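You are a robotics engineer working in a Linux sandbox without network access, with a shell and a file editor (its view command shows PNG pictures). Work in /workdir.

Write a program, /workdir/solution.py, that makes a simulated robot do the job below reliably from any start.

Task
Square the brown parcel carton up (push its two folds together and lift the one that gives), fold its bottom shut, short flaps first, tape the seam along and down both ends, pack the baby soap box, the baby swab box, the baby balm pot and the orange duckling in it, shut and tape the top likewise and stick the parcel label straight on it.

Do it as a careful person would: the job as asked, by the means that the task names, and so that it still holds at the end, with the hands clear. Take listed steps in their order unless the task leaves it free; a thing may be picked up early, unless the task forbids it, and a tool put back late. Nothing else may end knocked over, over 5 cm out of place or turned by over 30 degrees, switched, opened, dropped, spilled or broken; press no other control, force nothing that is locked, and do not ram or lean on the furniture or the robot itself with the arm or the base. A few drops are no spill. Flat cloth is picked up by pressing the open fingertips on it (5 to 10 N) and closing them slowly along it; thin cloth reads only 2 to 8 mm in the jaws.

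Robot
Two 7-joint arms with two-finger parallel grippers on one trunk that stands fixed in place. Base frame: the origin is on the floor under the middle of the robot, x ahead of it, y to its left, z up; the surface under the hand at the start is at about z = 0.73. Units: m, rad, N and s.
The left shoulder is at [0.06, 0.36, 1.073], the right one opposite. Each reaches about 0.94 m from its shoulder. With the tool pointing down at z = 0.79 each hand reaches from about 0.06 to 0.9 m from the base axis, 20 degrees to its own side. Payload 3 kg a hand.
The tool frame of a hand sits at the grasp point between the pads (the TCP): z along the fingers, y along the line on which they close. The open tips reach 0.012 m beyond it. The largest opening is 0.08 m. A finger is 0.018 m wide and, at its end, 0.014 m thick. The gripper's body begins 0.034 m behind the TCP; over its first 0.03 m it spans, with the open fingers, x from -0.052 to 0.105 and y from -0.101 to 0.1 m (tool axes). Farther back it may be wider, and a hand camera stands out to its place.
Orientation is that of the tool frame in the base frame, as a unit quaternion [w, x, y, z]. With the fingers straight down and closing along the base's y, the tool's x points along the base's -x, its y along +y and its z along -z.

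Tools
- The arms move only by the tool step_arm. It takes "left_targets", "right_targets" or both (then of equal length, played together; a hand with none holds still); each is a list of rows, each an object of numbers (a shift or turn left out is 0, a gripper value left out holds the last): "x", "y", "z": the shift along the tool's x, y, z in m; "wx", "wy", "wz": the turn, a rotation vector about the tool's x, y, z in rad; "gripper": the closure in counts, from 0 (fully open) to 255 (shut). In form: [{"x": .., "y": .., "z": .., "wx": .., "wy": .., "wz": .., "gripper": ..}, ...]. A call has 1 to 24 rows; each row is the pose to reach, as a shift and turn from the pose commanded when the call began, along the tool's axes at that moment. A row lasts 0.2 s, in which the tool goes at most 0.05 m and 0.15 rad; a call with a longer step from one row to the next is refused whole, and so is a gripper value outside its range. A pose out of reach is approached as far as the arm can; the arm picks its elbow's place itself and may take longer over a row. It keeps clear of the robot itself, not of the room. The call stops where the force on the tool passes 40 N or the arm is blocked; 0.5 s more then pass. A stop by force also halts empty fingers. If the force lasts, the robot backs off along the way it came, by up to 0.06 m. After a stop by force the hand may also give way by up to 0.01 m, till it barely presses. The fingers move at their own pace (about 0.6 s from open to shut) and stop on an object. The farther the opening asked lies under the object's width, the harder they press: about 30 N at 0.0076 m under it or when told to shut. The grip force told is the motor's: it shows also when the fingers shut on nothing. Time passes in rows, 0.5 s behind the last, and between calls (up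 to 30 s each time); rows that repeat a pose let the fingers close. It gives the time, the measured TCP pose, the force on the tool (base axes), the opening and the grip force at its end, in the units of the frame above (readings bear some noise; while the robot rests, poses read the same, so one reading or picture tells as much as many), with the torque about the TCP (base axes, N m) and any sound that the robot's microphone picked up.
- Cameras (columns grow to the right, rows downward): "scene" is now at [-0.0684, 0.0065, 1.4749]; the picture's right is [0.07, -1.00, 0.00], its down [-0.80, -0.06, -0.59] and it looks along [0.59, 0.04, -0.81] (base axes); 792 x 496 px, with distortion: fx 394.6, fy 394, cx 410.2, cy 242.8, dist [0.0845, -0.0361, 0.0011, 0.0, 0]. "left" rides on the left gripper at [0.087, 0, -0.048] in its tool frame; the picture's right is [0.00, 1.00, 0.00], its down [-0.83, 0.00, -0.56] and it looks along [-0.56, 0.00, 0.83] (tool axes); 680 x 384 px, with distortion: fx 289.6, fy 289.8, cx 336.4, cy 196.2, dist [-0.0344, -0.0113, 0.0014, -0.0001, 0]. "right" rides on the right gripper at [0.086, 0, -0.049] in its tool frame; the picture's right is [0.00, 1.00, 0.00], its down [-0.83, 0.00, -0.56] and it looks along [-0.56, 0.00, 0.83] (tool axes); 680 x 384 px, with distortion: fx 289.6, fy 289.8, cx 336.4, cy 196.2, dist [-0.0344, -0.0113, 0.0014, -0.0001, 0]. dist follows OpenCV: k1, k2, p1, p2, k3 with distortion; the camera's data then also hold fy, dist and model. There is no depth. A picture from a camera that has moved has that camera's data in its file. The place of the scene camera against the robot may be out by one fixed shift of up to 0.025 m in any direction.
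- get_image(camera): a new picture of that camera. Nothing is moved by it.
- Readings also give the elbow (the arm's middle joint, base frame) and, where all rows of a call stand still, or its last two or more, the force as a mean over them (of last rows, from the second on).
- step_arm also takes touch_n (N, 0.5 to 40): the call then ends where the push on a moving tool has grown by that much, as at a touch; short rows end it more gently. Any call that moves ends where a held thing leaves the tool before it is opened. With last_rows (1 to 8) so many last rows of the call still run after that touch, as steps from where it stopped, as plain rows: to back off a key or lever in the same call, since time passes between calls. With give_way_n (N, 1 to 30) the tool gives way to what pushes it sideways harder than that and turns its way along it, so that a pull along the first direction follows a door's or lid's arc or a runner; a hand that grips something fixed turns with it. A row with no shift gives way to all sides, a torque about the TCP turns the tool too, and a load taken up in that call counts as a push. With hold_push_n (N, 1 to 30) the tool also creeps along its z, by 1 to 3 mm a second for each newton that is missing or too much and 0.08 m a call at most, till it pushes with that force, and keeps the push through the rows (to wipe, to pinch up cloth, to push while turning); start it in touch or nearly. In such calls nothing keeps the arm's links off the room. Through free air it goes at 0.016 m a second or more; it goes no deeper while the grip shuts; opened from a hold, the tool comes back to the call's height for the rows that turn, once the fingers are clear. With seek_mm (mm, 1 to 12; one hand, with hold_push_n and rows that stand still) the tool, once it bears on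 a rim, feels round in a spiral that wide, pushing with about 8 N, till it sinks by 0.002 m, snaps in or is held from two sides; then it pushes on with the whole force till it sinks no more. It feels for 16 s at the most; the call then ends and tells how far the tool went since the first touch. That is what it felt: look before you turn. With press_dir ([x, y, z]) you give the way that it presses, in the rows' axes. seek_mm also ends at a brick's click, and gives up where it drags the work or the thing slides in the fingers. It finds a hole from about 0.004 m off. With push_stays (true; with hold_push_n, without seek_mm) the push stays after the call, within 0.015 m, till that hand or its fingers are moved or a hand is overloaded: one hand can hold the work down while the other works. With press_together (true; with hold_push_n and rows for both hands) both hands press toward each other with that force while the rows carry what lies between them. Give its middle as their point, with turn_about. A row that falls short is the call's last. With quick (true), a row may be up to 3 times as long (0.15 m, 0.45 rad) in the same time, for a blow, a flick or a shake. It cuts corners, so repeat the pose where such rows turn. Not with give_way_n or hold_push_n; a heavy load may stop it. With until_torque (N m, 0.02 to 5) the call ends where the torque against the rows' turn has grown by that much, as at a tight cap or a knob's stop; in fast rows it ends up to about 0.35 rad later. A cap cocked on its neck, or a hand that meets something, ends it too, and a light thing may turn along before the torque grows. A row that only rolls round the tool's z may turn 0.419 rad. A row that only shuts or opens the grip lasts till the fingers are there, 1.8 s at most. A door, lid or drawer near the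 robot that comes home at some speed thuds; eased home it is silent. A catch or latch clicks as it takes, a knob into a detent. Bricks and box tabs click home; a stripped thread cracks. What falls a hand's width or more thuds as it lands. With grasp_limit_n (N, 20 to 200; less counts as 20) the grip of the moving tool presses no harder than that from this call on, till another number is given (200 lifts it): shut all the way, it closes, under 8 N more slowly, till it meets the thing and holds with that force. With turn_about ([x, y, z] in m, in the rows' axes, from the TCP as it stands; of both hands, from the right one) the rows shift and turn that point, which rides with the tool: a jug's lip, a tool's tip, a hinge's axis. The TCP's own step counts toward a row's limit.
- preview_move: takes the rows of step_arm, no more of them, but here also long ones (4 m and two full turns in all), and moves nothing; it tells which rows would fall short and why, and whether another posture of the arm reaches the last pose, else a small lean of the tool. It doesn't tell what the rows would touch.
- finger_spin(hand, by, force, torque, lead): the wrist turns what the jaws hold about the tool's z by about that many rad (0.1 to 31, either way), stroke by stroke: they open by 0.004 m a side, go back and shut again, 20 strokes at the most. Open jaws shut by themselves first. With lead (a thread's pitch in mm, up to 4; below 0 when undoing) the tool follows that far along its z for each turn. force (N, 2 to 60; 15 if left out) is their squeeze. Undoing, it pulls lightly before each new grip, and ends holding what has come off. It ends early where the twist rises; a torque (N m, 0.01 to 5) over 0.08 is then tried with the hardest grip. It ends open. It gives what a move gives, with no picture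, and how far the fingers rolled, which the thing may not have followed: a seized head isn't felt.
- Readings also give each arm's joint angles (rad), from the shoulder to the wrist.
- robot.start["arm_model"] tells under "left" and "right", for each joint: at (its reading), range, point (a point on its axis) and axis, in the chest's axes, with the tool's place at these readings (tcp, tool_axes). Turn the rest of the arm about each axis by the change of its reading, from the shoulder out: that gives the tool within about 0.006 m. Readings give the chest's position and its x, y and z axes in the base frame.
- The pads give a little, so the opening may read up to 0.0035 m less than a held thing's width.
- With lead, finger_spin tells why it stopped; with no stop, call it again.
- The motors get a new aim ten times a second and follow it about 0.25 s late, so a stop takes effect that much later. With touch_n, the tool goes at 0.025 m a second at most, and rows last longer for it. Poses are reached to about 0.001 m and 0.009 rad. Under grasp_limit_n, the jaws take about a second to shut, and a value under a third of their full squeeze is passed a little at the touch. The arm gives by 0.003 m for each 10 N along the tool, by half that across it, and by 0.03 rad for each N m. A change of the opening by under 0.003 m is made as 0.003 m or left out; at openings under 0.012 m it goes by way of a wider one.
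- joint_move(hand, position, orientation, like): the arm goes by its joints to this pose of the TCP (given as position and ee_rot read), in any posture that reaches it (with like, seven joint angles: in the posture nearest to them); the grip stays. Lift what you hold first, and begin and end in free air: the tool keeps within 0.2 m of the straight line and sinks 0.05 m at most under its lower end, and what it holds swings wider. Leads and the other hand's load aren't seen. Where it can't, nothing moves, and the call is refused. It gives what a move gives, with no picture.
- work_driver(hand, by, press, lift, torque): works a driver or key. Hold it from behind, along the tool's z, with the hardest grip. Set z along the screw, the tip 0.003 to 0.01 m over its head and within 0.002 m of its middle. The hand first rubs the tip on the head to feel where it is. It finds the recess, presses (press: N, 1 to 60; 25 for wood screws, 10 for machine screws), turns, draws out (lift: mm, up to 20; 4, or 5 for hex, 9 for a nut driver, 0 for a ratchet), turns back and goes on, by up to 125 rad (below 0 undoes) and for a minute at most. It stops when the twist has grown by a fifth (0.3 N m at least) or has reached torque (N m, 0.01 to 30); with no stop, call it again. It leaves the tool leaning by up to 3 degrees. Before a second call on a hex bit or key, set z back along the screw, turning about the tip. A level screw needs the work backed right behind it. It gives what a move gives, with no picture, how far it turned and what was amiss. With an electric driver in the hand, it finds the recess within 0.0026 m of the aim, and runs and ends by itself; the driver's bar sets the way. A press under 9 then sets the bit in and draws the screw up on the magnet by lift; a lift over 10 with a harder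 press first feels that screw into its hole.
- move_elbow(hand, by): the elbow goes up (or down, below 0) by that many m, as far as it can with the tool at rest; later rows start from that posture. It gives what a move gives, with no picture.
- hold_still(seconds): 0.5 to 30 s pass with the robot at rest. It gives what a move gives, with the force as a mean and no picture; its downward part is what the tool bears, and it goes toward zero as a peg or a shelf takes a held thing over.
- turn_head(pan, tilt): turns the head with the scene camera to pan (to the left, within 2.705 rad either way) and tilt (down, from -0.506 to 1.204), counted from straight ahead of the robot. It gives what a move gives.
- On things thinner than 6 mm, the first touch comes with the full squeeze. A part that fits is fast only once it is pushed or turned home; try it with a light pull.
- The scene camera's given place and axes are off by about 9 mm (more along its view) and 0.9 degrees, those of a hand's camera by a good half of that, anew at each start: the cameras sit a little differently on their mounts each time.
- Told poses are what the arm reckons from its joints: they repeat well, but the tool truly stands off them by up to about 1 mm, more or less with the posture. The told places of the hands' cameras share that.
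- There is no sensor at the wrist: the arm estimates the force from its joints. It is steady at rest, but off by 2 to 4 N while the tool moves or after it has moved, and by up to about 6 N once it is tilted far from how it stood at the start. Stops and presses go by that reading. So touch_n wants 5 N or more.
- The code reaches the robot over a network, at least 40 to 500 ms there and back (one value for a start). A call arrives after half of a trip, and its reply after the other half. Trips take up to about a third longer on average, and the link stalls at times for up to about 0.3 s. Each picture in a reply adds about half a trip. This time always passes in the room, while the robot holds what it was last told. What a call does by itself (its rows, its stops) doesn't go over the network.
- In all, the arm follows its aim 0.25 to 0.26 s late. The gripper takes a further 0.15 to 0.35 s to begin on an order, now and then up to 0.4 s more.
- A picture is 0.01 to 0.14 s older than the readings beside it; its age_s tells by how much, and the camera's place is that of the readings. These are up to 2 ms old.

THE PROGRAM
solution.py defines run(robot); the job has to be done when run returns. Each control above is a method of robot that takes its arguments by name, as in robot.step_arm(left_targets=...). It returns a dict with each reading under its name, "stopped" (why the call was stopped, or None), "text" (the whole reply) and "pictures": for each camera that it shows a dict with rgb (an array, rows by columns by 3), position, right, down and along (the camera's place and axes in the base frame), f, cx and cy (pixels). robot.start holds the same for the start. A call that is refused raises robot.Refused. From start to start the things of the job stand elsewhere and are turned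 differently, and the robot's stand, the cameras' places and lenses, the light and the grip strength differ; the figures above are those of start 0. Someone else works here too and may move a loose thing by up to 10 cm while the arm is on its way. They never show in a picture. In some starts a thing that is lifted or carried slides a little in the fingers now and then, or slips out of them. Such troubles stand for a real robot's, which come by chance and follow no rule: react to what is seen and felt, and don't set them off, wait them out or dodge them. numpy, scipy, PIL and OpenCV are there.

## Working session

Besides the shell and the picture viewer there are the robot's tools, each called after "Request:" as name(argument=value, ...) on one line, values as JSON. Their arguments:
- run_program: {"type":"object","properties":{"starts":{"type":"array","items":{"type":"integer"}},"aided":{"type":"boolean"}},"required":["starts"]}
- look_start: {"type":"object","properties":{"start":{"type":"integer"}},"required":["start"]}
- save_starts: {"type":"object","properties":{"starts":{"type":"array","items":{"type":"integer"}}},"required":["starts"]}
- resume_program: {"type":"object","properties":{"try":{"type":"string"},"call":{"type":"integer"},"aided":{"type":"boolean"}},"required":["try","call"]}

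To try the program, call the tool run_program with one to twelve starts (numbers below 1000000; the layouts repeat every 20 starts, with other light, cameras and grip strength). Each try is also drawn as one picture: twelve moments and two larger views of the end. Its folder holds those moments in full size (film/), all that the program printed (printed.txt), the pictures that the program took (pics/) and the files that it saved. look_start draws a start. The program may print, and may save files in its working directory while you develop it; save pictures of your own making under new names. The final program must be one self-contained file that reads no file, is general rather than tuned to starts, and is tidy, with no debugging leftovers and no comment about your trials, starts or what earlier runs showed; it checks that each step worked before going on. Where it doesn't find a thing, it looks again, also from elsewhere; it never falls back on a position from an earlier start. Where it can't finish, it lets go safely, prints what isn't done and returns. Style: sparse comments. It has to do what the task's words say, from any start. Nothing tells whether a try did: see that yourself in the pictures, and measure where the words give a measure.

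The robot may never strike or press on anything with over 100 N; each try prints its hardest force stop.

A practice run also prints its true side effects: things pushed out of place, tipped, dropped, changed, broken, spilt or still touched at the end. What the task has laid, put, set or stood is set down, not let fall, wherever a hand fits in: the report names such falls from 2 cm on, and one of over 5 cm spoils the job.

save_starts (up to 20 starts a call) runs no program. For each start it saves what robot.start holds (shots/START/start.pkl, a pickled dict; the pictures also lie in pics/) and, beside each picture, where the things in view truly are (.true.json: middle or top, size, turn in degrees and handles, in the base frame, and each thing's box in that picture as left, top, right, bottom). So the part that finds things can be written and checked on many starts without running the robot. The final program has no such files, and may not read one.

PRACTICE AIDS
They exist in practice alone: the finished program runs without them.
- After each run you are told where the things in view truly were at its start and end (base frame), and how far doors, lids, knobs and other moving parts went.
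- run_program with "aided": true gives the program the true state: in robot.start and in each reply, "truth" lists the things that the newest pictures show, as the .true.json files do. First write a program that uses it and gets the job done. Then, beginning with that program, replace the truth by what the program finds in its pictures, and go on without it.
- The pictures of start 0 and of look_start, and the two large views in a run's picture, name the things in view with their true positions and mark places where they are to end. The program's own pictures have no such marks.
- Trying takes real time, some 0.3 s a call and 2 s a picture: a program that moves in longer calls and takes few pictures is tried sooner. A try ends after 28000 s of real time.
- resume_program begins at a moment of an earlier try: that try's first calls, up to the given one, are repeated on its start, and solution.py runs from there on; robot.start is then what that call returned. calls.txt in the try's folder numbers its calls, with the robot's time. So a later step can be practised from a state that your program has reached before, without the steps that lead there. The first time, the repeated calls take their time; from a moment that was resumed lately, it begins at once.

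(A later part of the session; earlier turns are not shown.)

```bash
cd /workdir; wc -l src/*.py; cat mk.sh; cat src/a_core.py
```

```text
  234 src/a_core.py
  113 src/aid.py
  460 src/b_see.py
  620 src/c_job.py
   25 src/d_run.py
  125 src/shadow.py
 1577 total
#!/bin/bash
# mk.sh FIRST LAST MAXSET [STATE.pkl]     or: mk.sh final
cd /workdir
if [ "$1" = final ]; then cat src/a_core.py src/b_see.py src/c_job.py src/d_run.py > solution.py
else
  ST=None; BASE=0
  if [ -n "$4" ]; then ST="'$(base64 -w0 $4)'"; BASE=$(basename $4 .pkl | cut -d_ -f3); echo "resume at call $BASE"; fi
  { cat src/a_core.py src/b_see.py src/c_job.py src/d_run.py src/shadow.py; echo "FIRST, LAST, MAXSET, BASE = $1, $2, $3, $BASE"; echo "STATE = $ST"; } > solution.py
fi
python3 -m py_compile solution.py
"""Set up a flat carton, tape it, pack four gifts, tape it shut and label it."""
import itertools

import cv2
import numpy as np
from scipy import ndimage
from scipy.optimize import least_squares
from scipy.spatial.transform import Rotation

X, Y, Z = np.eye(3)
SIDE = {'left': 1, 'right': -1}
OPEN, SHUT = 0, 255
TABLE = 0.73
TIP = 0.012                     # fingertips beyond the TCP
CLEAR = 1.08                    # TCP height at which a hand passes over everything
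BOARD = 0.008                   # thickness of the gift board
FOUND = 0.5                     # share of an outline that has to agree with the pictures
PATIENCE = 4                    # setbacks after which a stage is given up
CAMERAS = ('left', 'right', 'scene')
SURVEY = {                      # x, y, yaw and tilt of the hand
    'right': ((0.45, -0.55, 0, 24), (0.45, -0.2, 0, 0), (0.52, 0.02, 40, 0), (0.55, 0.04, 90, 15), (0.6, 0, 170, 25),
              (0.55, 0, -55, 20)),
    'left': ((0.45, 0.25, 0, 18), (0.45, 0.1, 0, 0), (0.5, 0.2, -45, -5), (0.55, 0.15, -90, 15), (0.62, 0.15, -170, 25),
             (0.56, 0.1, 60, 20))}


class Setback(Exception):
    """A step did not go as planned."""


class NoWay(Setback):
    """The arm found no way by its joints."""


def vec(*a):
    return np.array(a, float)


def unit(v):
    return v / np.linalg.norm(v)


def sin(deg):
    return np.sin(np.radians(deg))


def cos(deg):
    return np.cos(np.radians(deg))


def bearing(v):
    return np.degrees(np.arctan2(v[1], v[0]))


def wrap(deg, about=0.0, period=360.0):
    return about + (deg - about + period / 2) % period - period / 2


def rot(axis, deg):
    return Rotation.from_rotvec(unit(axis) * np.radians(deg)).as_matrix()


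def frame(z, x):
    z = unit(z)
    x = unit(x - z * (x @ z))
    return np.column_stack([x, np.cross(z, x), z])


def down(yaw, tilt=0.0):
    """Fingers down, the camera on the side opposite to yaw; tilt raises the camera."""
    return rot(Z, yaw) @ np.diag([-1.0, 1, -1]) @ rot(Y, tilt)


def by_tips(point, R):
    return point - TIP * R[:, 2], R


def shifted(pose, by):
    return pose[0] + by, pose[1]


def at_height(pose, z):
    return vec(pose[0][0], pose[0][1], z), pose[1]


def counts(opening):
    return int(np.clip(255 * (1 - opening / 0.08), OPEN, SHUT))


def yaw_and_lean(R):
    axis = np.cross(-Z, R[:, 2])
    lean = axis * np.arccos(np.clip(-R[2, 2], -1, 1)) / max(np.linalg.norm(axis), 1e-9)
    return bearing(-(Rotation.from_rotvec(-lean).as_matrix() @ R)[:, 0]), lean


def posture(hand, pose):
    """With the elbow up: the way out from the shoulder, the wrist's distance from it, and the wrist's bend in rad."""
    z = pose[1][:, 2]
    flange = pose[0] - 0.21 * z - vec(0.06, 0.36 * SIDE[hand], 1.073)
    out = unit(flange * (1, 1, 0))
    pitch = np.arctan2(z @ out, -z[2])
    far, high = flange @ out - 0.088 * np.cos(pitch), flange[2] - 0.088 * np.sin(pitch)
    reach = np.hypot(far, high)
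    forearm = np.arccos(min(1, (0.0475 + reach ** 2) / (0.786 * reach))) + 0.21 - np.arctan2(high, far)
    return out, reach, np.pi / 2 - pitch - forearm


def within_reach(hand, pose, nearest=0.0):
    out, reach, _ = posture(hand, pose)
    return shifted(pose, 1.1 * (np.clip(reach, nearest, 0.7) - reach) * out)


class Arms:
    """Moves in the base frame. A pose is (position, rotation matrix)."""

    def __init__(self, robot):
        self.robot = robot
        self.now = robot.start
        self.aim = {h: self.pose(h) for h in SIDE}
        self.heard = ''

    def pose(self, hand):
        w, x, y, z = self.now[hand + '_ee_rot']
        return vec(*self.now[hand + '_position']), Rotation.from_quat([x, y, z, w]).as_matrix()

    def force(self, hand):
        return vec(*self.now[hand + '_wrist_force'])

    def opening(self, hand):
        return self.now[hand + '_opening']

    def note(self, reply):
        self.now = reply
        self.heard += ''.join(line for line in reply['text'].split('\n') if line.startswith('heard'))

    def wait(self, seconds=0.5):
        self.note(self.robot.hold_still(seconds=seconds))

    def grip(self, hand, value, limit=200):
        self.note(self.robot.step_arm(**{hand + '_targets': [{'gripper': value}] * 2}, grasp_limit_n=limit))
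        return self.opening(hand)

    def move(self, ways, speed=0.2, spin=35, grip=None, **options):
        """Take each hand through its poses (m/s, deg/s). True if a touch ended the move."""
        ways = {h: w if isinstance(w, list) else [w] for h, w in ways.items()}
        rows = {h: [] for h in ways}
        last = dict(self.aim)
        for poses in zip(*ways.values()):
            steps = {h: (p - last[h][0], Rotation.from_matrix(last[h][1].T @ R).as_rotvec())
                     for h, (p, R) in zip(ways, poses)}
            seconds = max(max(np.linalg.norm(d) / speed, np.linalg.norm(r) / np.radians(spin))
                          for d, r in steps.values())
            n = max(1, int(np.ceil(seconds / 0.2 - 1e-6)))
            for h, (d, r) in steps.items():
                p, R = last[h]
                rows[h] += [(p + d * i / n, R @ Rotation.from_rotvec(r * i / n).as_matrix()) for i in range(1, n + 1)]
                last[h] = rows[h][-1]
        for first in range(0, len(next(iter(rows.values()))), 24):
            part = {h: r[first:first + 24] for h, r in rows.items()}
            targets = {h + '_targets': [self.row(h, pose, grip) for pose in r] for h, r in part.items()}
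            self.note(self.robot.step_arm(**targets, **options))
            short = 'out of reach' in self.now['text']
            for h in ways:
                self.aim[h] = self.pose(h) if short or self.now['stopped'] else part[h][-1]
            if short:
                raise Setback(next(line for line in self.now['text'].split('\n') if 'out of reach' in line))
            if self.now['stopped']:
                if 'touch_n' in options and 'as was asked' in self.now['stopped']:
                    return True
                raise Setback(self.now['stopped'])
        return False

    def row(self, hand, pose, grip):
        p, R = self.aim[hand]
        step = np.r_[R.T @ (pose[0] - p), Rotation.from_matrix(R.T @ pose[1]).as_rotvec()]
        row = dict(zip(('x', 'y', 'z', 'wx', 'wy', 'wz'), map(float, step)))
        value = grip.get(hand) if isinstance(grip, dict) else grip
        return row if value is None else dict(row, gripper=value)

    @staticmethod
    def azimuth(hand, p):
        return bearing(p - vec(0.06, 0.36 * SIDE[hand], 0))

    def roll(self, hand, pose):
        """About what the wrist's last joint reads at pose, in degrees."""
        return wrap(SIDE[hand] * (yaw_and_lean(pose[1])[0] - self.azimuth(hand, pose[0])), -45)

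    def rise(self, hands, height, **options):
        low = {h: within_reach(h, at_height(self.aim[h], height)) for h in hands if self.aim[h][0][2] < height - 0.002}
        if low:
            self.move(low, **options)

    def carry(self, hand, pose, height, **options):
        """Up to height, across without winding the wrist past its stops, and down onto pose."""
        self.rise([hand], height, **options)
        (p0, R0), (p1, R1) = self.aim[hand], at_height(pose, max(height, pose[0][2]))
        (y0, lean0), (y1, lean1) = yaw_and_lean(R0), yaw_and_lean(R1)
        y0, y1 = (self.azimuth(hand, p) + SIDE[hand] * self.roll(hand, (p, R)) for p, R in ((p0, R0), (p1, R1)))
        self.move({hand: [(p0 + (p1 - p0) * f, Rotation.from_rotvec(lean0 + (lean1 - lean0) * f).as_matrix()
                           @ down(y0 + (y1 - y0) * f)) for f in np.linspace(0, 1, 7)[1:]] + [pose]}, **options)

    def travel(self, goals, height=CLEAR, grip=None, **options):
        """Empty hands: up to height, across by the joints, and down onto the goals."""
        self.rise(goals, height)
        for hand in sorted(goals, key=lambda h: SIDE[h] * self.aim[h][0][1] - 0.17 * (h == 'right')):
            goal = goals[hand]
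            above = within_reach(hand, at_height(goal, max(height, goal[0][2])))
            try:
                self.fly(hand, above)
            except NoWay:
                print('   (no way)', hand, above[0])
                self.carry(hand, above, height)
                self.fly(hand, above)
        if grip is not None or any(np.linalg.norm(goal[0] - self.aim[h][0]) > 0.001 for h, goal in goals.items()):
            self.move(goals, grip=grip, **options)

    def fly(self, hand, pose, like=None):
        """Go by the joints, through free air, into the posture nearest to like (elbow up if left out)."""
        turn = -SIDE[hand] * np.radians(self.azimuth(hand, pose[0]))
        like = like or (turn, 0, 0, 2.2, 0, 1.0, np.radians(self.roll(hand, pose)))
        x, y, z, w = map(float, Rotation.from_matrix(pose[1]).as_quat())
        try:
            self.note(self.robot.joint_move(hand=hand, position=[float(c) for c in pose[0]],
                                            orientation=[w, x, y, z], like=[float(q) for q in like]))
        except self.robot.Refused as refusal:
            raise NoWay(str(refusal))
        self.aim[hand] = self.pose(hand) if self.now['stopped'] else pose
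        if self.now['stopped']:
            raise Setback(self.now['stopped'])

    def rest(self, *hands):
        """Lift the hands away to the sides."""
        goals = {h: (vec(0.42, 0.5 if h == 'left' else -0.62, 1.12), down(0)) for h in hands or SIDE}
        self.travel({h: g for h, g in goals.items() if np.linalg.norm(g[0] - self.aim[h][0]) > 0.01})
```

```bash
cd /workdir; cat src/b_see.py
```

```text
# Shapes. A model maps its parameters (x, y, yaw, ...) to convex parts, each a list of points.

def block(xs, ys, zs):
    return np.array(list(itertools.product(xs, ys, zs)), float)


def drum(x, y, radius, zs):
    return np.array([(x + radius * cos(a), y + radius * sin(a), z) for a in range(0, 360, 18) for z in zs])


def egg(centre, radii):
    return centre + radii * np.array([(cos(a) * cos(b), sin(a) * cos(b), sin(b))
                                      for a in range(0, 360, 24) for b in range(-75, 76, 30)])


def sheet(corner, side, other):
    return corner + block((0, 1), (0, 1), (-0.00175, 0.00175)) @ np.array([side, other, unit(np.cross(side, other))])


def placed(pose, parts):
    R = rot(Z, pose[2])
    return [vec(pose[0], pose[1], TABLE) + part @ R.T for part in parts]


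def rigid(*parts):
    return lambda pose: placed(pose, parts)


def lying_carton(pose):
    """Placed by its near fold; pose[3] is the angle in that fold."""
    long, short, fold = 0.21 * X, 0.15 * vec(cos(pose[3]), 0, sin(pose[3])), 0.00175 * Z
    return placed(pose, [sheet(corner - half * Y, side, 2 * half * Y) for corner, side, half in (
        (fold, long, 0.1305), (fold + long, short, 0.1265), (3 * fold, short, 0.1265), (3 * fold + short, long, 0.1305))])


def standing_carton(height):
    """pose[3] is the corner's angle, pose[4:] the inward bend of the upper flaps: two short ones, two long ones."""
    def model(pose):
        axes = np.array([X, vec(cos(pose[3]), sin(pose[3]), 0), Z])
        parts = [block((-0.1085, 0.1085), (-0.0783, 0.0783), (0, height - 0.002)) @ axes]
        for (k, s), bend in zip(itertools.product((0, 1), (-1, 1)), pose[4:]):
            out, along = s * axes[k], axes[1 - k] * (0.074, 0.105)[k]
            hinge = out * (0.1065, 0.0765)[k] + (height - (0.004, 0)[k]) * Z
            parts.append(sheet(hinge - along, 2 * along, 0.0755 * (Z * cos(bend) - out * sin(bend))))
        return placed(pose, parts)
    return model


# Colours. Each maps log(R/G), log(G/B) and the brightness to evidence from -1 to 1.

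def least(*terms):
    return np.clip(np.minimum.reduce(terms), -1, 1)


def wood(a, b, v):
    return least((a + b - 0.25) / 0.1, (v - 30) / 20)


def card(a, b, v):
    warm = np.clip(least((a + b - 0.28) / 0.1, (a - 0.25 * (a + b)) / 0.04, (v - 20) / 15), 0, 1)
    return warm * least((0.445 - a / np.maximum(a + b, 0.1)) / 0.04) - 0.6 * (1 - warm)


def tape_brown(a, b, v):
    return least((a + b - 0.72) / 0.12, (a - 0.25) / 0.05)


def blue(a, b, v):
    return least((-a - b - 0.3) / 0.3, (-b - 0.12) / 0.15, (v - 40) / 20)


def yellow(a, b, v):
    return least((b - a - 0.5) / 0.4, (a + 0.1) / 0.1)


def teal(a, b, v):
    return least((-a - 0.25) / 0.4, (b + 0.28) / 0.1)


def pale(a, b, v):
    return least((0.17 - b) / 0.15, (a + 0.2) / 0.1, (v - 60) / 25)


def orange(a, b, v):
    return least((a - 0.45) / 0.15, (b - 0.2) / 0.1)


def white(a, b, v):
    return least((v * np.exp(-np.maximum(a + b, 0)) - 120) / 70)


class View:
    """A picture without distortion, and where it was taken from."""

    def __init__(self, camera, picture):
        self.camera = camera
        self.K = np.array([[picture['f'], 0, picture['cx']], [0, picture['fy'], picture['cy']], [0, 0, 1]])
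        self.rgb = cv2.undistort(np.ascontiguousarray(picture['rgb']), self.K, vec(*picture['dist']))
        self.eye = vec(*picture['position'])
        self.R = np.column_stack([picture['right'], picture['down'], picture['along']])
        smooth = cv2.GaussianBlur(self.rgb.astype(np.float32), (0, 0), 0.7)
        self.tints = -np.diff(np.log(smooth + 4))
        self.value = smooth.max(2)
        self.maps = {}

    def correct(self, mount, cast):
        self.eye, self.R = self.eye + self.R @ mount[:3], self.R @ Rotation.from_rotvec(mount[3:]).as_matrix()
        self.tints -= cast
        return self

    def depth(self, points):
        return (points - self.eye) @ self.R[:, 2]

    def project(self, points):
        q = (points - self.eye) @ (self.R @ self.K.T)
        return q[..., :2] / np.maximum(q[..., 2:], 0.01)

    def rays(self, pixels):
        rays = np.c_[pixels, np.ones(len(pixels))] @ np.linalg.inv(self.K).T
        return rays / np.linalg.norm(rays, axis=1)[:, None]

    def sees(self, pixels):
        return np.all((pixels > 2) & (pixels < vec(*self.rgb.shape[1::-1]) - 3), -1)

    def evidence(self, colour, blur=0):
        if (colour, blur) not in self.maps:
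            sharp = colour(self.tints[..., 0], self.tints[..., 1], self.value).astype(np.float32)
            self.maps[colour, blur] = cv2.GaussianBlur(sharp, (0, 0), blur) if blur else sharp
        return self.maps[colour, blur]

    def sample(self, colour, pixels, blur=0):
        return ndimage.map_coordinates(self.evidence(colour, blur), [pixels[..., 1], pixels[..., 0]], order=1)

    def silhouette(self, parts):
        """The parts' mask, their points' pixels, and the edges of each part's hull as pairs of indices."""
        pixels = self.project(np.vstack(parts))
        mask = np.zeros(self.rgb.shape[:2], np.uint8)
        edges, first = [], 0
        for part in parts:
            hull = first + cv2.convexHull(pixels[first:first + len(part)].astype(np.float32), returnPoints=False)[:, 0]
            cv2.fillConvexPoly(mask, np.int32(pixels[hull] * 16), 1, shift=4)
            edges += zip(hull, np.roll(hull, -1))
            first += len(part)
        return mask, pixels, np.array(edges).T

    def cover(self, parts, colour):
        return self.evidence(colour)[self.silhouette(parts)[0] > 0].sum()

    def outline(self, parts, count):
        """About count places on the silhouette, as weights on the parts' points, and the outward normals there."""
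        mask, pixels, (i, j) = self.silhouette(parts)
        lengths = np.linalg.norm(pixels[j] - pixels[i], axis=1)
        ends = np.cumsum(lengths)
        way = np.linspace(0, ends[-1], 8 * count + 2)[1:-1]
        k = np.searchsorted(ends, way)
        t, rows = (ends[k] - way) / lengths[k], np.arange(len(k))
        weights = np.zeros((len(k), len(pixels)))
        weights[rows, i[k]], weights[rows, j[k]] = t, 1 - t
        normals = (pixels[j] - pixels[i])[k, ::-1] * (1, -1) / lengths[k, None]
        free = np.all([ndimage.map_coordinates(mask, (weights @ pixels + d * normals).T[::-1], order=0) == 0 for d in (2, 5)], 0)
        keep = np.nonzero(free)[0]
        keep = keep[::max(1, len(keep) // count)]
        depths = self.depth(np.vstack(parts))
        weights = weights[keep] / np.maximum(depths, 0.01)
        return weights / weights.sum(1)[:, None], normals[keep]


def fit(model, guess, spread, views, colour, reach):
    """Move the model until its outline lies on the colour's borders. Gives the pose and the share that agrees."""
    guess, spread = vec(*guess), vec(*spread)
    x = np.zeros(len(guess) + 1)    # in units of spread; the last is how far the blur swells the outline
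    for reach in np.geomspace(reach, 0.003, 7):
        pose = guess + x[:-1] * spread
        parts = model(pose)
        points = np.vstack(parts)
        nudged = np.array([np.vstack(model(pose + d)) for d in 1e-3 * np.diag(spread)])
        slopes, gaps, weights, agree = [], [], [], []
        for view in views:
            mix, normals = view.outline(parts, 120)
            seen = view.sees(view.project(mix @ points)) & (view.depth(mix @ points) > 0.04)
            if not seen.any():
                continue
            mix, normals = mix[seen], normals[seen]
            at = view.project(mix @ points)
            scale = view.K[0, 0] / np.median(view.depth(mix @ points))
            span = int(max(3, reach * scale))
            w = max(3, span // 2)
            profile = view.sample(colour, at[:, None] + (np.arange(-span - w, span + w) + 0.5)[:, None] * normals[:, None])
            total = np.pad(np.cumsum(profile, 1), ((0, 0), (1, 0)))
            step = (2 * total[:, w:-w] - total[:, :-2 * w] - total[:, 2 * w:]) / (2 * w)
            offsets = np.arange(-span, span + 1)
            best = np.argmax(step * (1 - 0.3 * (offsets / span) ** 2), 1)
            peak = step[np.arange(len(best)), best]
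            near = np.maximum(step - 0.6 * peak[:, None], 0) * (abs(offsets - offsets[best, None]) <= w) + 1e-9
            gap = near @ offsets / near.sum(1) - 0.2 * x[-1]
            slopes.append(np.c_[np.sum((view.project(mix @ nudged) - at) * normals, -1).T * 1e3, np.full(len(at), 0.2)] / span)
            gaps.append(gap / span)
            weights.append(np.clip(2 * peak - 0.3, 0, 1) * (0.2 if view.camera == 'scene' else 1))
            agree.append((peak > 0.25) & (abs(gap) < 1.5 + 0.001 * scale))
        if not gaps:
            return guess, 0.0
        slopes, gaps, weights = np.vstack(slopes), np.concatenate(gaps), np.concatenate(weights)
        dx = np.zeros(len(x))
        for width in (1, 0.5, 0.3, 0.3):
            w = 4 * weights / (1 + ((gaps - slopes @ dx) / width) ** 2) ** 2
            dx = np.linalg.solve(slopes.T * w @ slopes + np.eye(len(x)), slopes.T @ (w * gaps) - x)
        x += dx
    return guess + x[:-1] * spread, np.concatenate(agree).mean()


def search(model, guess, spread, views, colour, step, radius, yaws):
    """Try the model all over a square round the guess and refine the best few places."""
    grid = np.arange(-radius, radius + step / 2, step)
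    shifts = block(grid, grid, (0,))
    poses, scores = [], []
    for yaw in (guess[2], *yaws):
        pose = vec(*guess[:2], yaw, *guess[3:])
        parts, score = model(pose), 0
        for view in views:
            mix, normals = view.outline(parts, 30)
            points = mix @ np.vstack(parts)
            across = normals @ view.R[:, :2].T * step
            blur = round(0.5 * step * view.K[0, 0] / max(view.eye[2] - points[:, 2].mean(), 0.1) + 0.5)
            for side in (-1, 1):
                score -= side * view.sample(colour, view.project(shifts[:, None] + points + side * across), blur).sum(1)
        poses.append(pose + np.pad(shifts[:, :2], ((0, 0), (0, len(pose) - 2))))
        scores.append(score + np.zeros(len(shifts)))
    poses, scores, fits = np.vstack(poses), np.concatenate(scores), []
    for _ in range(3):
        pose = poses[np.argmax(scores)]
        fits.append(fit(model, pose, spread, views, colour, 2 * step))
        scores[(np.linalg.norm(poses[:, :2] - pose[:2], axis=1) < 2.5 * step) & (abs(poses[:, 2] - pose[2]) < 15)] = -np.inf
    return max(fits, key=lambda found: found[1])


def mount_errors(views):
    """How each camera sits off its told pose: the shifts and turns that make the rays to shared features meet."""
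    sift, features = cv2.SIFT_create(contrastThreshold=0.012), []
    for view in views:
        points, marks = sift.detectAndCompute(cv2.cvtColor(view.rgb, cv2.COLOR_RGB2GRAY), None)
        features.append((view.rays(np.array([p.pt for p in points]) - 0.25), np.sqrt(marks / marks.sum(1)[:, None]),
                         np.array([p.size for p in points])))
    pairs = []
    for (i, one), (j, two) in itertools.combinations(enumerate(views), 2):
        if np.linalg.norm(one.eye - two.eye) < 0.03:
            continue
        (rays1, marks1, sizes1), (rays2, marks2, sizes2) = features[i], features[j]
        planes = np.cross(two.eye - one.eye, rays1 @ one.R.T)
        astray = abs(planes @ two.R @ rays2.T) > 0.05 * np.linalg.norm(planes, axis=1)[:, None]
        unlike = np.sqrt(np.maximum(2 - 2 * marks1 @ marks2.T, 0)) + 2 * astray
        best, (first, second) = unlike.argmin(1), np.partition(unlike, 1)[:, :2].T
        for k in np.nonzero((first < 0.75 * second) & (first < 0.45) & (unlike.argmin(0)[best] == np.arange(len(best))))[0]:
            pairs.append((i, j, rays1[k], rays2[best[k]], max(sizes1[k], sizes2[best[k]])))
    scales = np.repeat([[0.004, 0.007], [0.004, 0.007], [0.015, 0.015]], 3, 1)
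    cameras = [CAMERAS.index(view.camera) for view in views]
    eyes, Rs = np.array([view.eye for view in views]), np.array([view.R for view in views])

    def meet(x, i, j, rays1, rays2):
        errors = (x.reshape(3, 6) * scales)[cameras]
        eye, R = eyes + np.einsum('nij,nj->ni', Rs, errors[:, :3]), Rs @ Rotation.from_rotvec(errors[:, 3:]).as_matrix()
        a, b, base = np.einsum('nij,nj->ni', R[i], rays1), np.einsum('nij,nj->ni', R[j], rays2), eye[j] - eye[i]
        normal = np.cross(a, b)
        sine = np.linalg.norm(normal, axis=1) + 1e-9
        far1, far2 = (np.sum(np.cross(base, ray) * normal, 1) / sine ** 2 for ray in (b, a))
        return np.sum(base * normal, 1) / sine, far1, far2, eye[i] + a * far1[:, None], sine

    *matches, sizes = map(np.array, zip(*pairs))
    x = np.zeros(18)
    _, far1, far2, points, sine = meet(x, *matches)
    keep = (far1 > 0.15) & (far2 > 0.15) & (abs(points[:, 2] - TABLE - 0.135) < 0.165) & (points[:, 0] < 1.05) & (sine > 0.1)
    matches, noise = [m[keep] for m in matches], (np.hypot(far1, far2) * (0.25 + 0.06 * sizes) / 290)[keep]
    for width in (8, 3, 1.2):
        x = least_squares(lambda x: np.r_[meet(x, *matches)[0] / noise, x], x, loss='cauchy', f_scale=width).x
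    return dict(zip(CAMERAS, x.reshape(3, 6) * scales))


def colour_cast(views):
    """The camera's tint, from how the wood of the table looks in it."""
    points = block(np.arange(0.25, 0.8, 0.01), np.arange(-0.8, 0.5, 0.01), (TABLE,))
    tints = []
    for view in views:
        pixels = view.project(points)
        u, v = np.int32(pixels[view.sees(pixels)]).T
        tints.append(cv2.blur(view.tints, (5, 5))[v, u])
    a, b = np.vstack(tints).T
    warm = (abs(a + b - 0.55) < 0.25) & (abs(a - b) < 0.2)
    table = warm & (a - b > np.percentile((a - b)[warm], 65) - 0.04)
    return vec(np.median(a[table]) - 0.245, np.median(b[table]) - 0.26)


def border(views, start, way, along):
    """How far from start, going that way, the table top begins."""
    steps = np.arange(0, 0.45, 0.002)
    points = start + steps[:, None, None] * way + np.linspace(-1, 1, 21)[:, None] * along
    total = np.zeros(len(steps))
    for view in views:
        pixels = view.project(points)
        total += (view.sample(wood, pixels) * (pixels[..., 1] < 280)).sum(1)
    return steps[np.argmin(np.cumsum(total))]


class Thing:
    """What a thing looks like, how to look at it (yaw, offset, height), and its pose as last seen."""

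    def __init__(self, name, hand, model, colour, pose, spread, step, yaws, vantages):
        self.name, self.hand, self.model, self.colour = name, hand, model, colour
        self.pose, self.spread, self.step, self.yaws, self.vantages = vec(*pose), vec(*spread), step, yaws, vantages
        self.views, self.seen_at = [], None

    @property
    def place(self):
        return vec(self.pose[0], self.pose[1], 0)

    @property
    def yaw(self):
        return self.pose[2]

    def middle(self):
        points = np.vstack(self.model(self.pose))
        return (points.min(0) + points.max(0)) / 2

    def column(self):
        points = np.vstack(self.model(vec(0, 0, 0, *self.pose[3:])))
        return self.place, self.yaw, *abs(points[:, :2]).max(0), points[:, 2].max()

    def match(self, views, radius):
        return search(self.model, self.pose, self.spread, views, self.colour, self.step, radius, self.yaws)

    def shows(self, colour, points):
        """The share of the points that have the colour, in the last view that shows them best."""
        return max(np.mean(view.sample(colour, view.project(points)) > 0) for view in self.views)


class Gift(Thing):
    """pose[3] is the height of its foot over the table."""

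    def __init__(self, name, parts, colour, yaws, **packing):
        super().__init__(name, 'left', lambda pose: [part + pose[3] * Z for part in placed(pose, parts)], colour,
                         (0.5, 0.15, 0, BOARD), (0.02, 0.02, 30, 0.003), 0.008, yaws, [(-45, 0.02, 0.3)])
        self.height, self.lifted = np.vstack(parts)[:, 2].max(), False
        self.__dict__.update(packing)


class Flat(Thing):
    """The carton as it lies on its side."""

    def __init__(self):
        super().__init__('carton', 'right', lying_carton, card, (0.36, -0.17, 0, 2), (0.03, 0.03, 10, 2), 0.02,
                         range(-60, 61, 10), [(90, 0.17, 0.36), (-30, 0.1, 0.38)])

    def match(self, views, radius):
        pose, _ = super().match(views, radius)
        return max((fit(self.model, (*pose[:3], angle), self.spread, views, card, 0.03) for angle in (2, 10, 18, 26, 34, 42)),
                   key=lambda found: found[1])


class Box(Thing):
    """The squared carton, standing with its upper hinges at the given height."""

    def __init__(self, height):
        self.height = height
        super().__init__('carton', 'right', standing_carton(height), card, (0, 0, 0, 90, 0, 0, 0, 0),
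                         (0.03, 0.03, 10, 3, 8, 8, 8, 8), 0.015, range(0, 180, 15),
                         [(yaw, 0.21, 0.27 + height / 2) for yaw in (135, -45)])

    @property
    def rim(self):
        return self.place + (TABLE + self.height) * Z

    @property
    def shorts(self):
        return self.pose[4:6]

    @property
    def longs(self):
        return self.pose[6:]

    def toward(self, way):
        """Its long and its short axis, each pointing that way."""
        return [axis if axis @ way >= 0 else -axis for axis in rot(Z, self.yaw).T[:2]]

    def bend(self, side):
        """The inward bend of the flap on that side."""
        return self.pose[4 + np.argmax(np.outer((side @ rot(Z, self.yaw))[:2], (-1, 1)))]

    def holds(self, point):
        return np.all(abs((point - self.place) @ rot(Z, self.yaw))[:2] < (0.105, 0.075))

    def match(self, views, radius):
        pose, share = super().match(views, radius)
        if abs(wrap(pose[2] - self.yaw)) > 90:
            pose = vec(*pose[:2], pose[2] + 180, *pose[[3, 5, 4, 7, 6]])
        for k in range(4, 8):
            tries = [np.r_[pose[:k], bend, pose[k + 1:]] for bend in (pose[k], *range(-70, 91, 10))]
            pose = max(tries, key=lambda p: sum(v.cover(self.model(p), card) for v in views) - 8 * abs(p[k] - pose[k]))
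        return fit(self.model, pose, self.spread, views, card, 0.012)


class Eyes:
    """Finds things by fitting their shapes to the pictures of the hands' cameras."""

    def __init__(self, arms):
        self.arms = arms
        self.errors = {}
        self.doubted = vec(0, 0, 0)

    def snap(self, camera):
        view = View(camera, self.arms.robot.get_image(camera=camera)['pictures'][camera])
        return view.correct(*self.errors[camera]) if self.errors else view

    def look(self, hand, point, yaw, offset, height):
        """Take a picture of the point from that far back along yaw and that high."""
        R = down(yaw, 28 - np.degrees(np.arctan2(offset, height)))
        tcp = point - offset * rot(Z, yaw) @ X + height * Z - R @ vec(0.087, 0, -0.048)
        self.arms.rest('left' if hand == 'right' else 'right')
        self.arms.travel({hand: within_reach(hand, (tcp, R), 0.3)}, grip=OPEN if self.arms.opening(hand) < 0.07 else None)
        return self.snap(hand)

    def survey(self):
        """Look over the table from all sides, and learn the cameras' errors from it."""
        self.errors = {}
        self.arms.rest()
        views = [self.snap('scene')]
        for hand, stops in SURVEY.items():
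            for x, y, yaw, tilt in stops:
                self.arms.travel({hand: (vec(x, y, CLEAR), down(yaw, tilt))})
                views.append(self.snap(hand))
            self.arms.rest(hand)
        mounts = mount_errors(views)
        self.errors = {c: (mounts[c], colour_cast([v for v in views if v.camera == c])) for c in CAMERAS}
        return [view.correct(*self.errors[view.camera]) for view in views][1:]

    def find(self, *forms):
        """Look for a thing where it was, then farther around. Gives the one of its forms that fits best."""
        first = forms[0]
        if first.seen_at == self.arms.now['time_s']:
            return first
        for wide in (False, False, True, False, False):
            aim = first.middle()
            vantages = [(yaw * SIDE[first.hand], 0.05, 1.2 - aim[2]) for yaw in (0, -90)] if wide else first.vantages
            views = [self.look(first.hand, aim, *vantage) for vantage in vantages]
            pose, share, thing = max(((*form.match(views, 0.32 if wide else 0.12), form) for form in forms), key=lambda m: m[1])
            if share > FOUND:
                thing.pose, thing.views, first = pose, views, thing
                if not wide and np.linalg.norm((thing.middle() - aim)[:2]) < 0.05:
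                    thing.seen_at = self.arms.now['time_s']
                    return thing
        raise Setback('the %s is not to be found' % first.name)

    def confirm(self, thing, *cameras):
        """A last look from where the hands are now: the thing must still be in its place."""
        views = [self.snap(camera) for camera in cameras]
        _, here = fit(thing.model, thing.pose, 0.1 * thing.spread, views, thing.colour, 0.008)
        pose, there = Thing.match(thing, views, 0.12)
        moved = there > here + 0.1 and np.linalg.norm(pose[:2] - thing.pose[:2]) > 0.012
        if moved and np.linalg.norm(thing.place - self.doubted) > 0.005:
            self.doubted = thing.place
            raise Setback('the %s has been moved' % thing.name)
```

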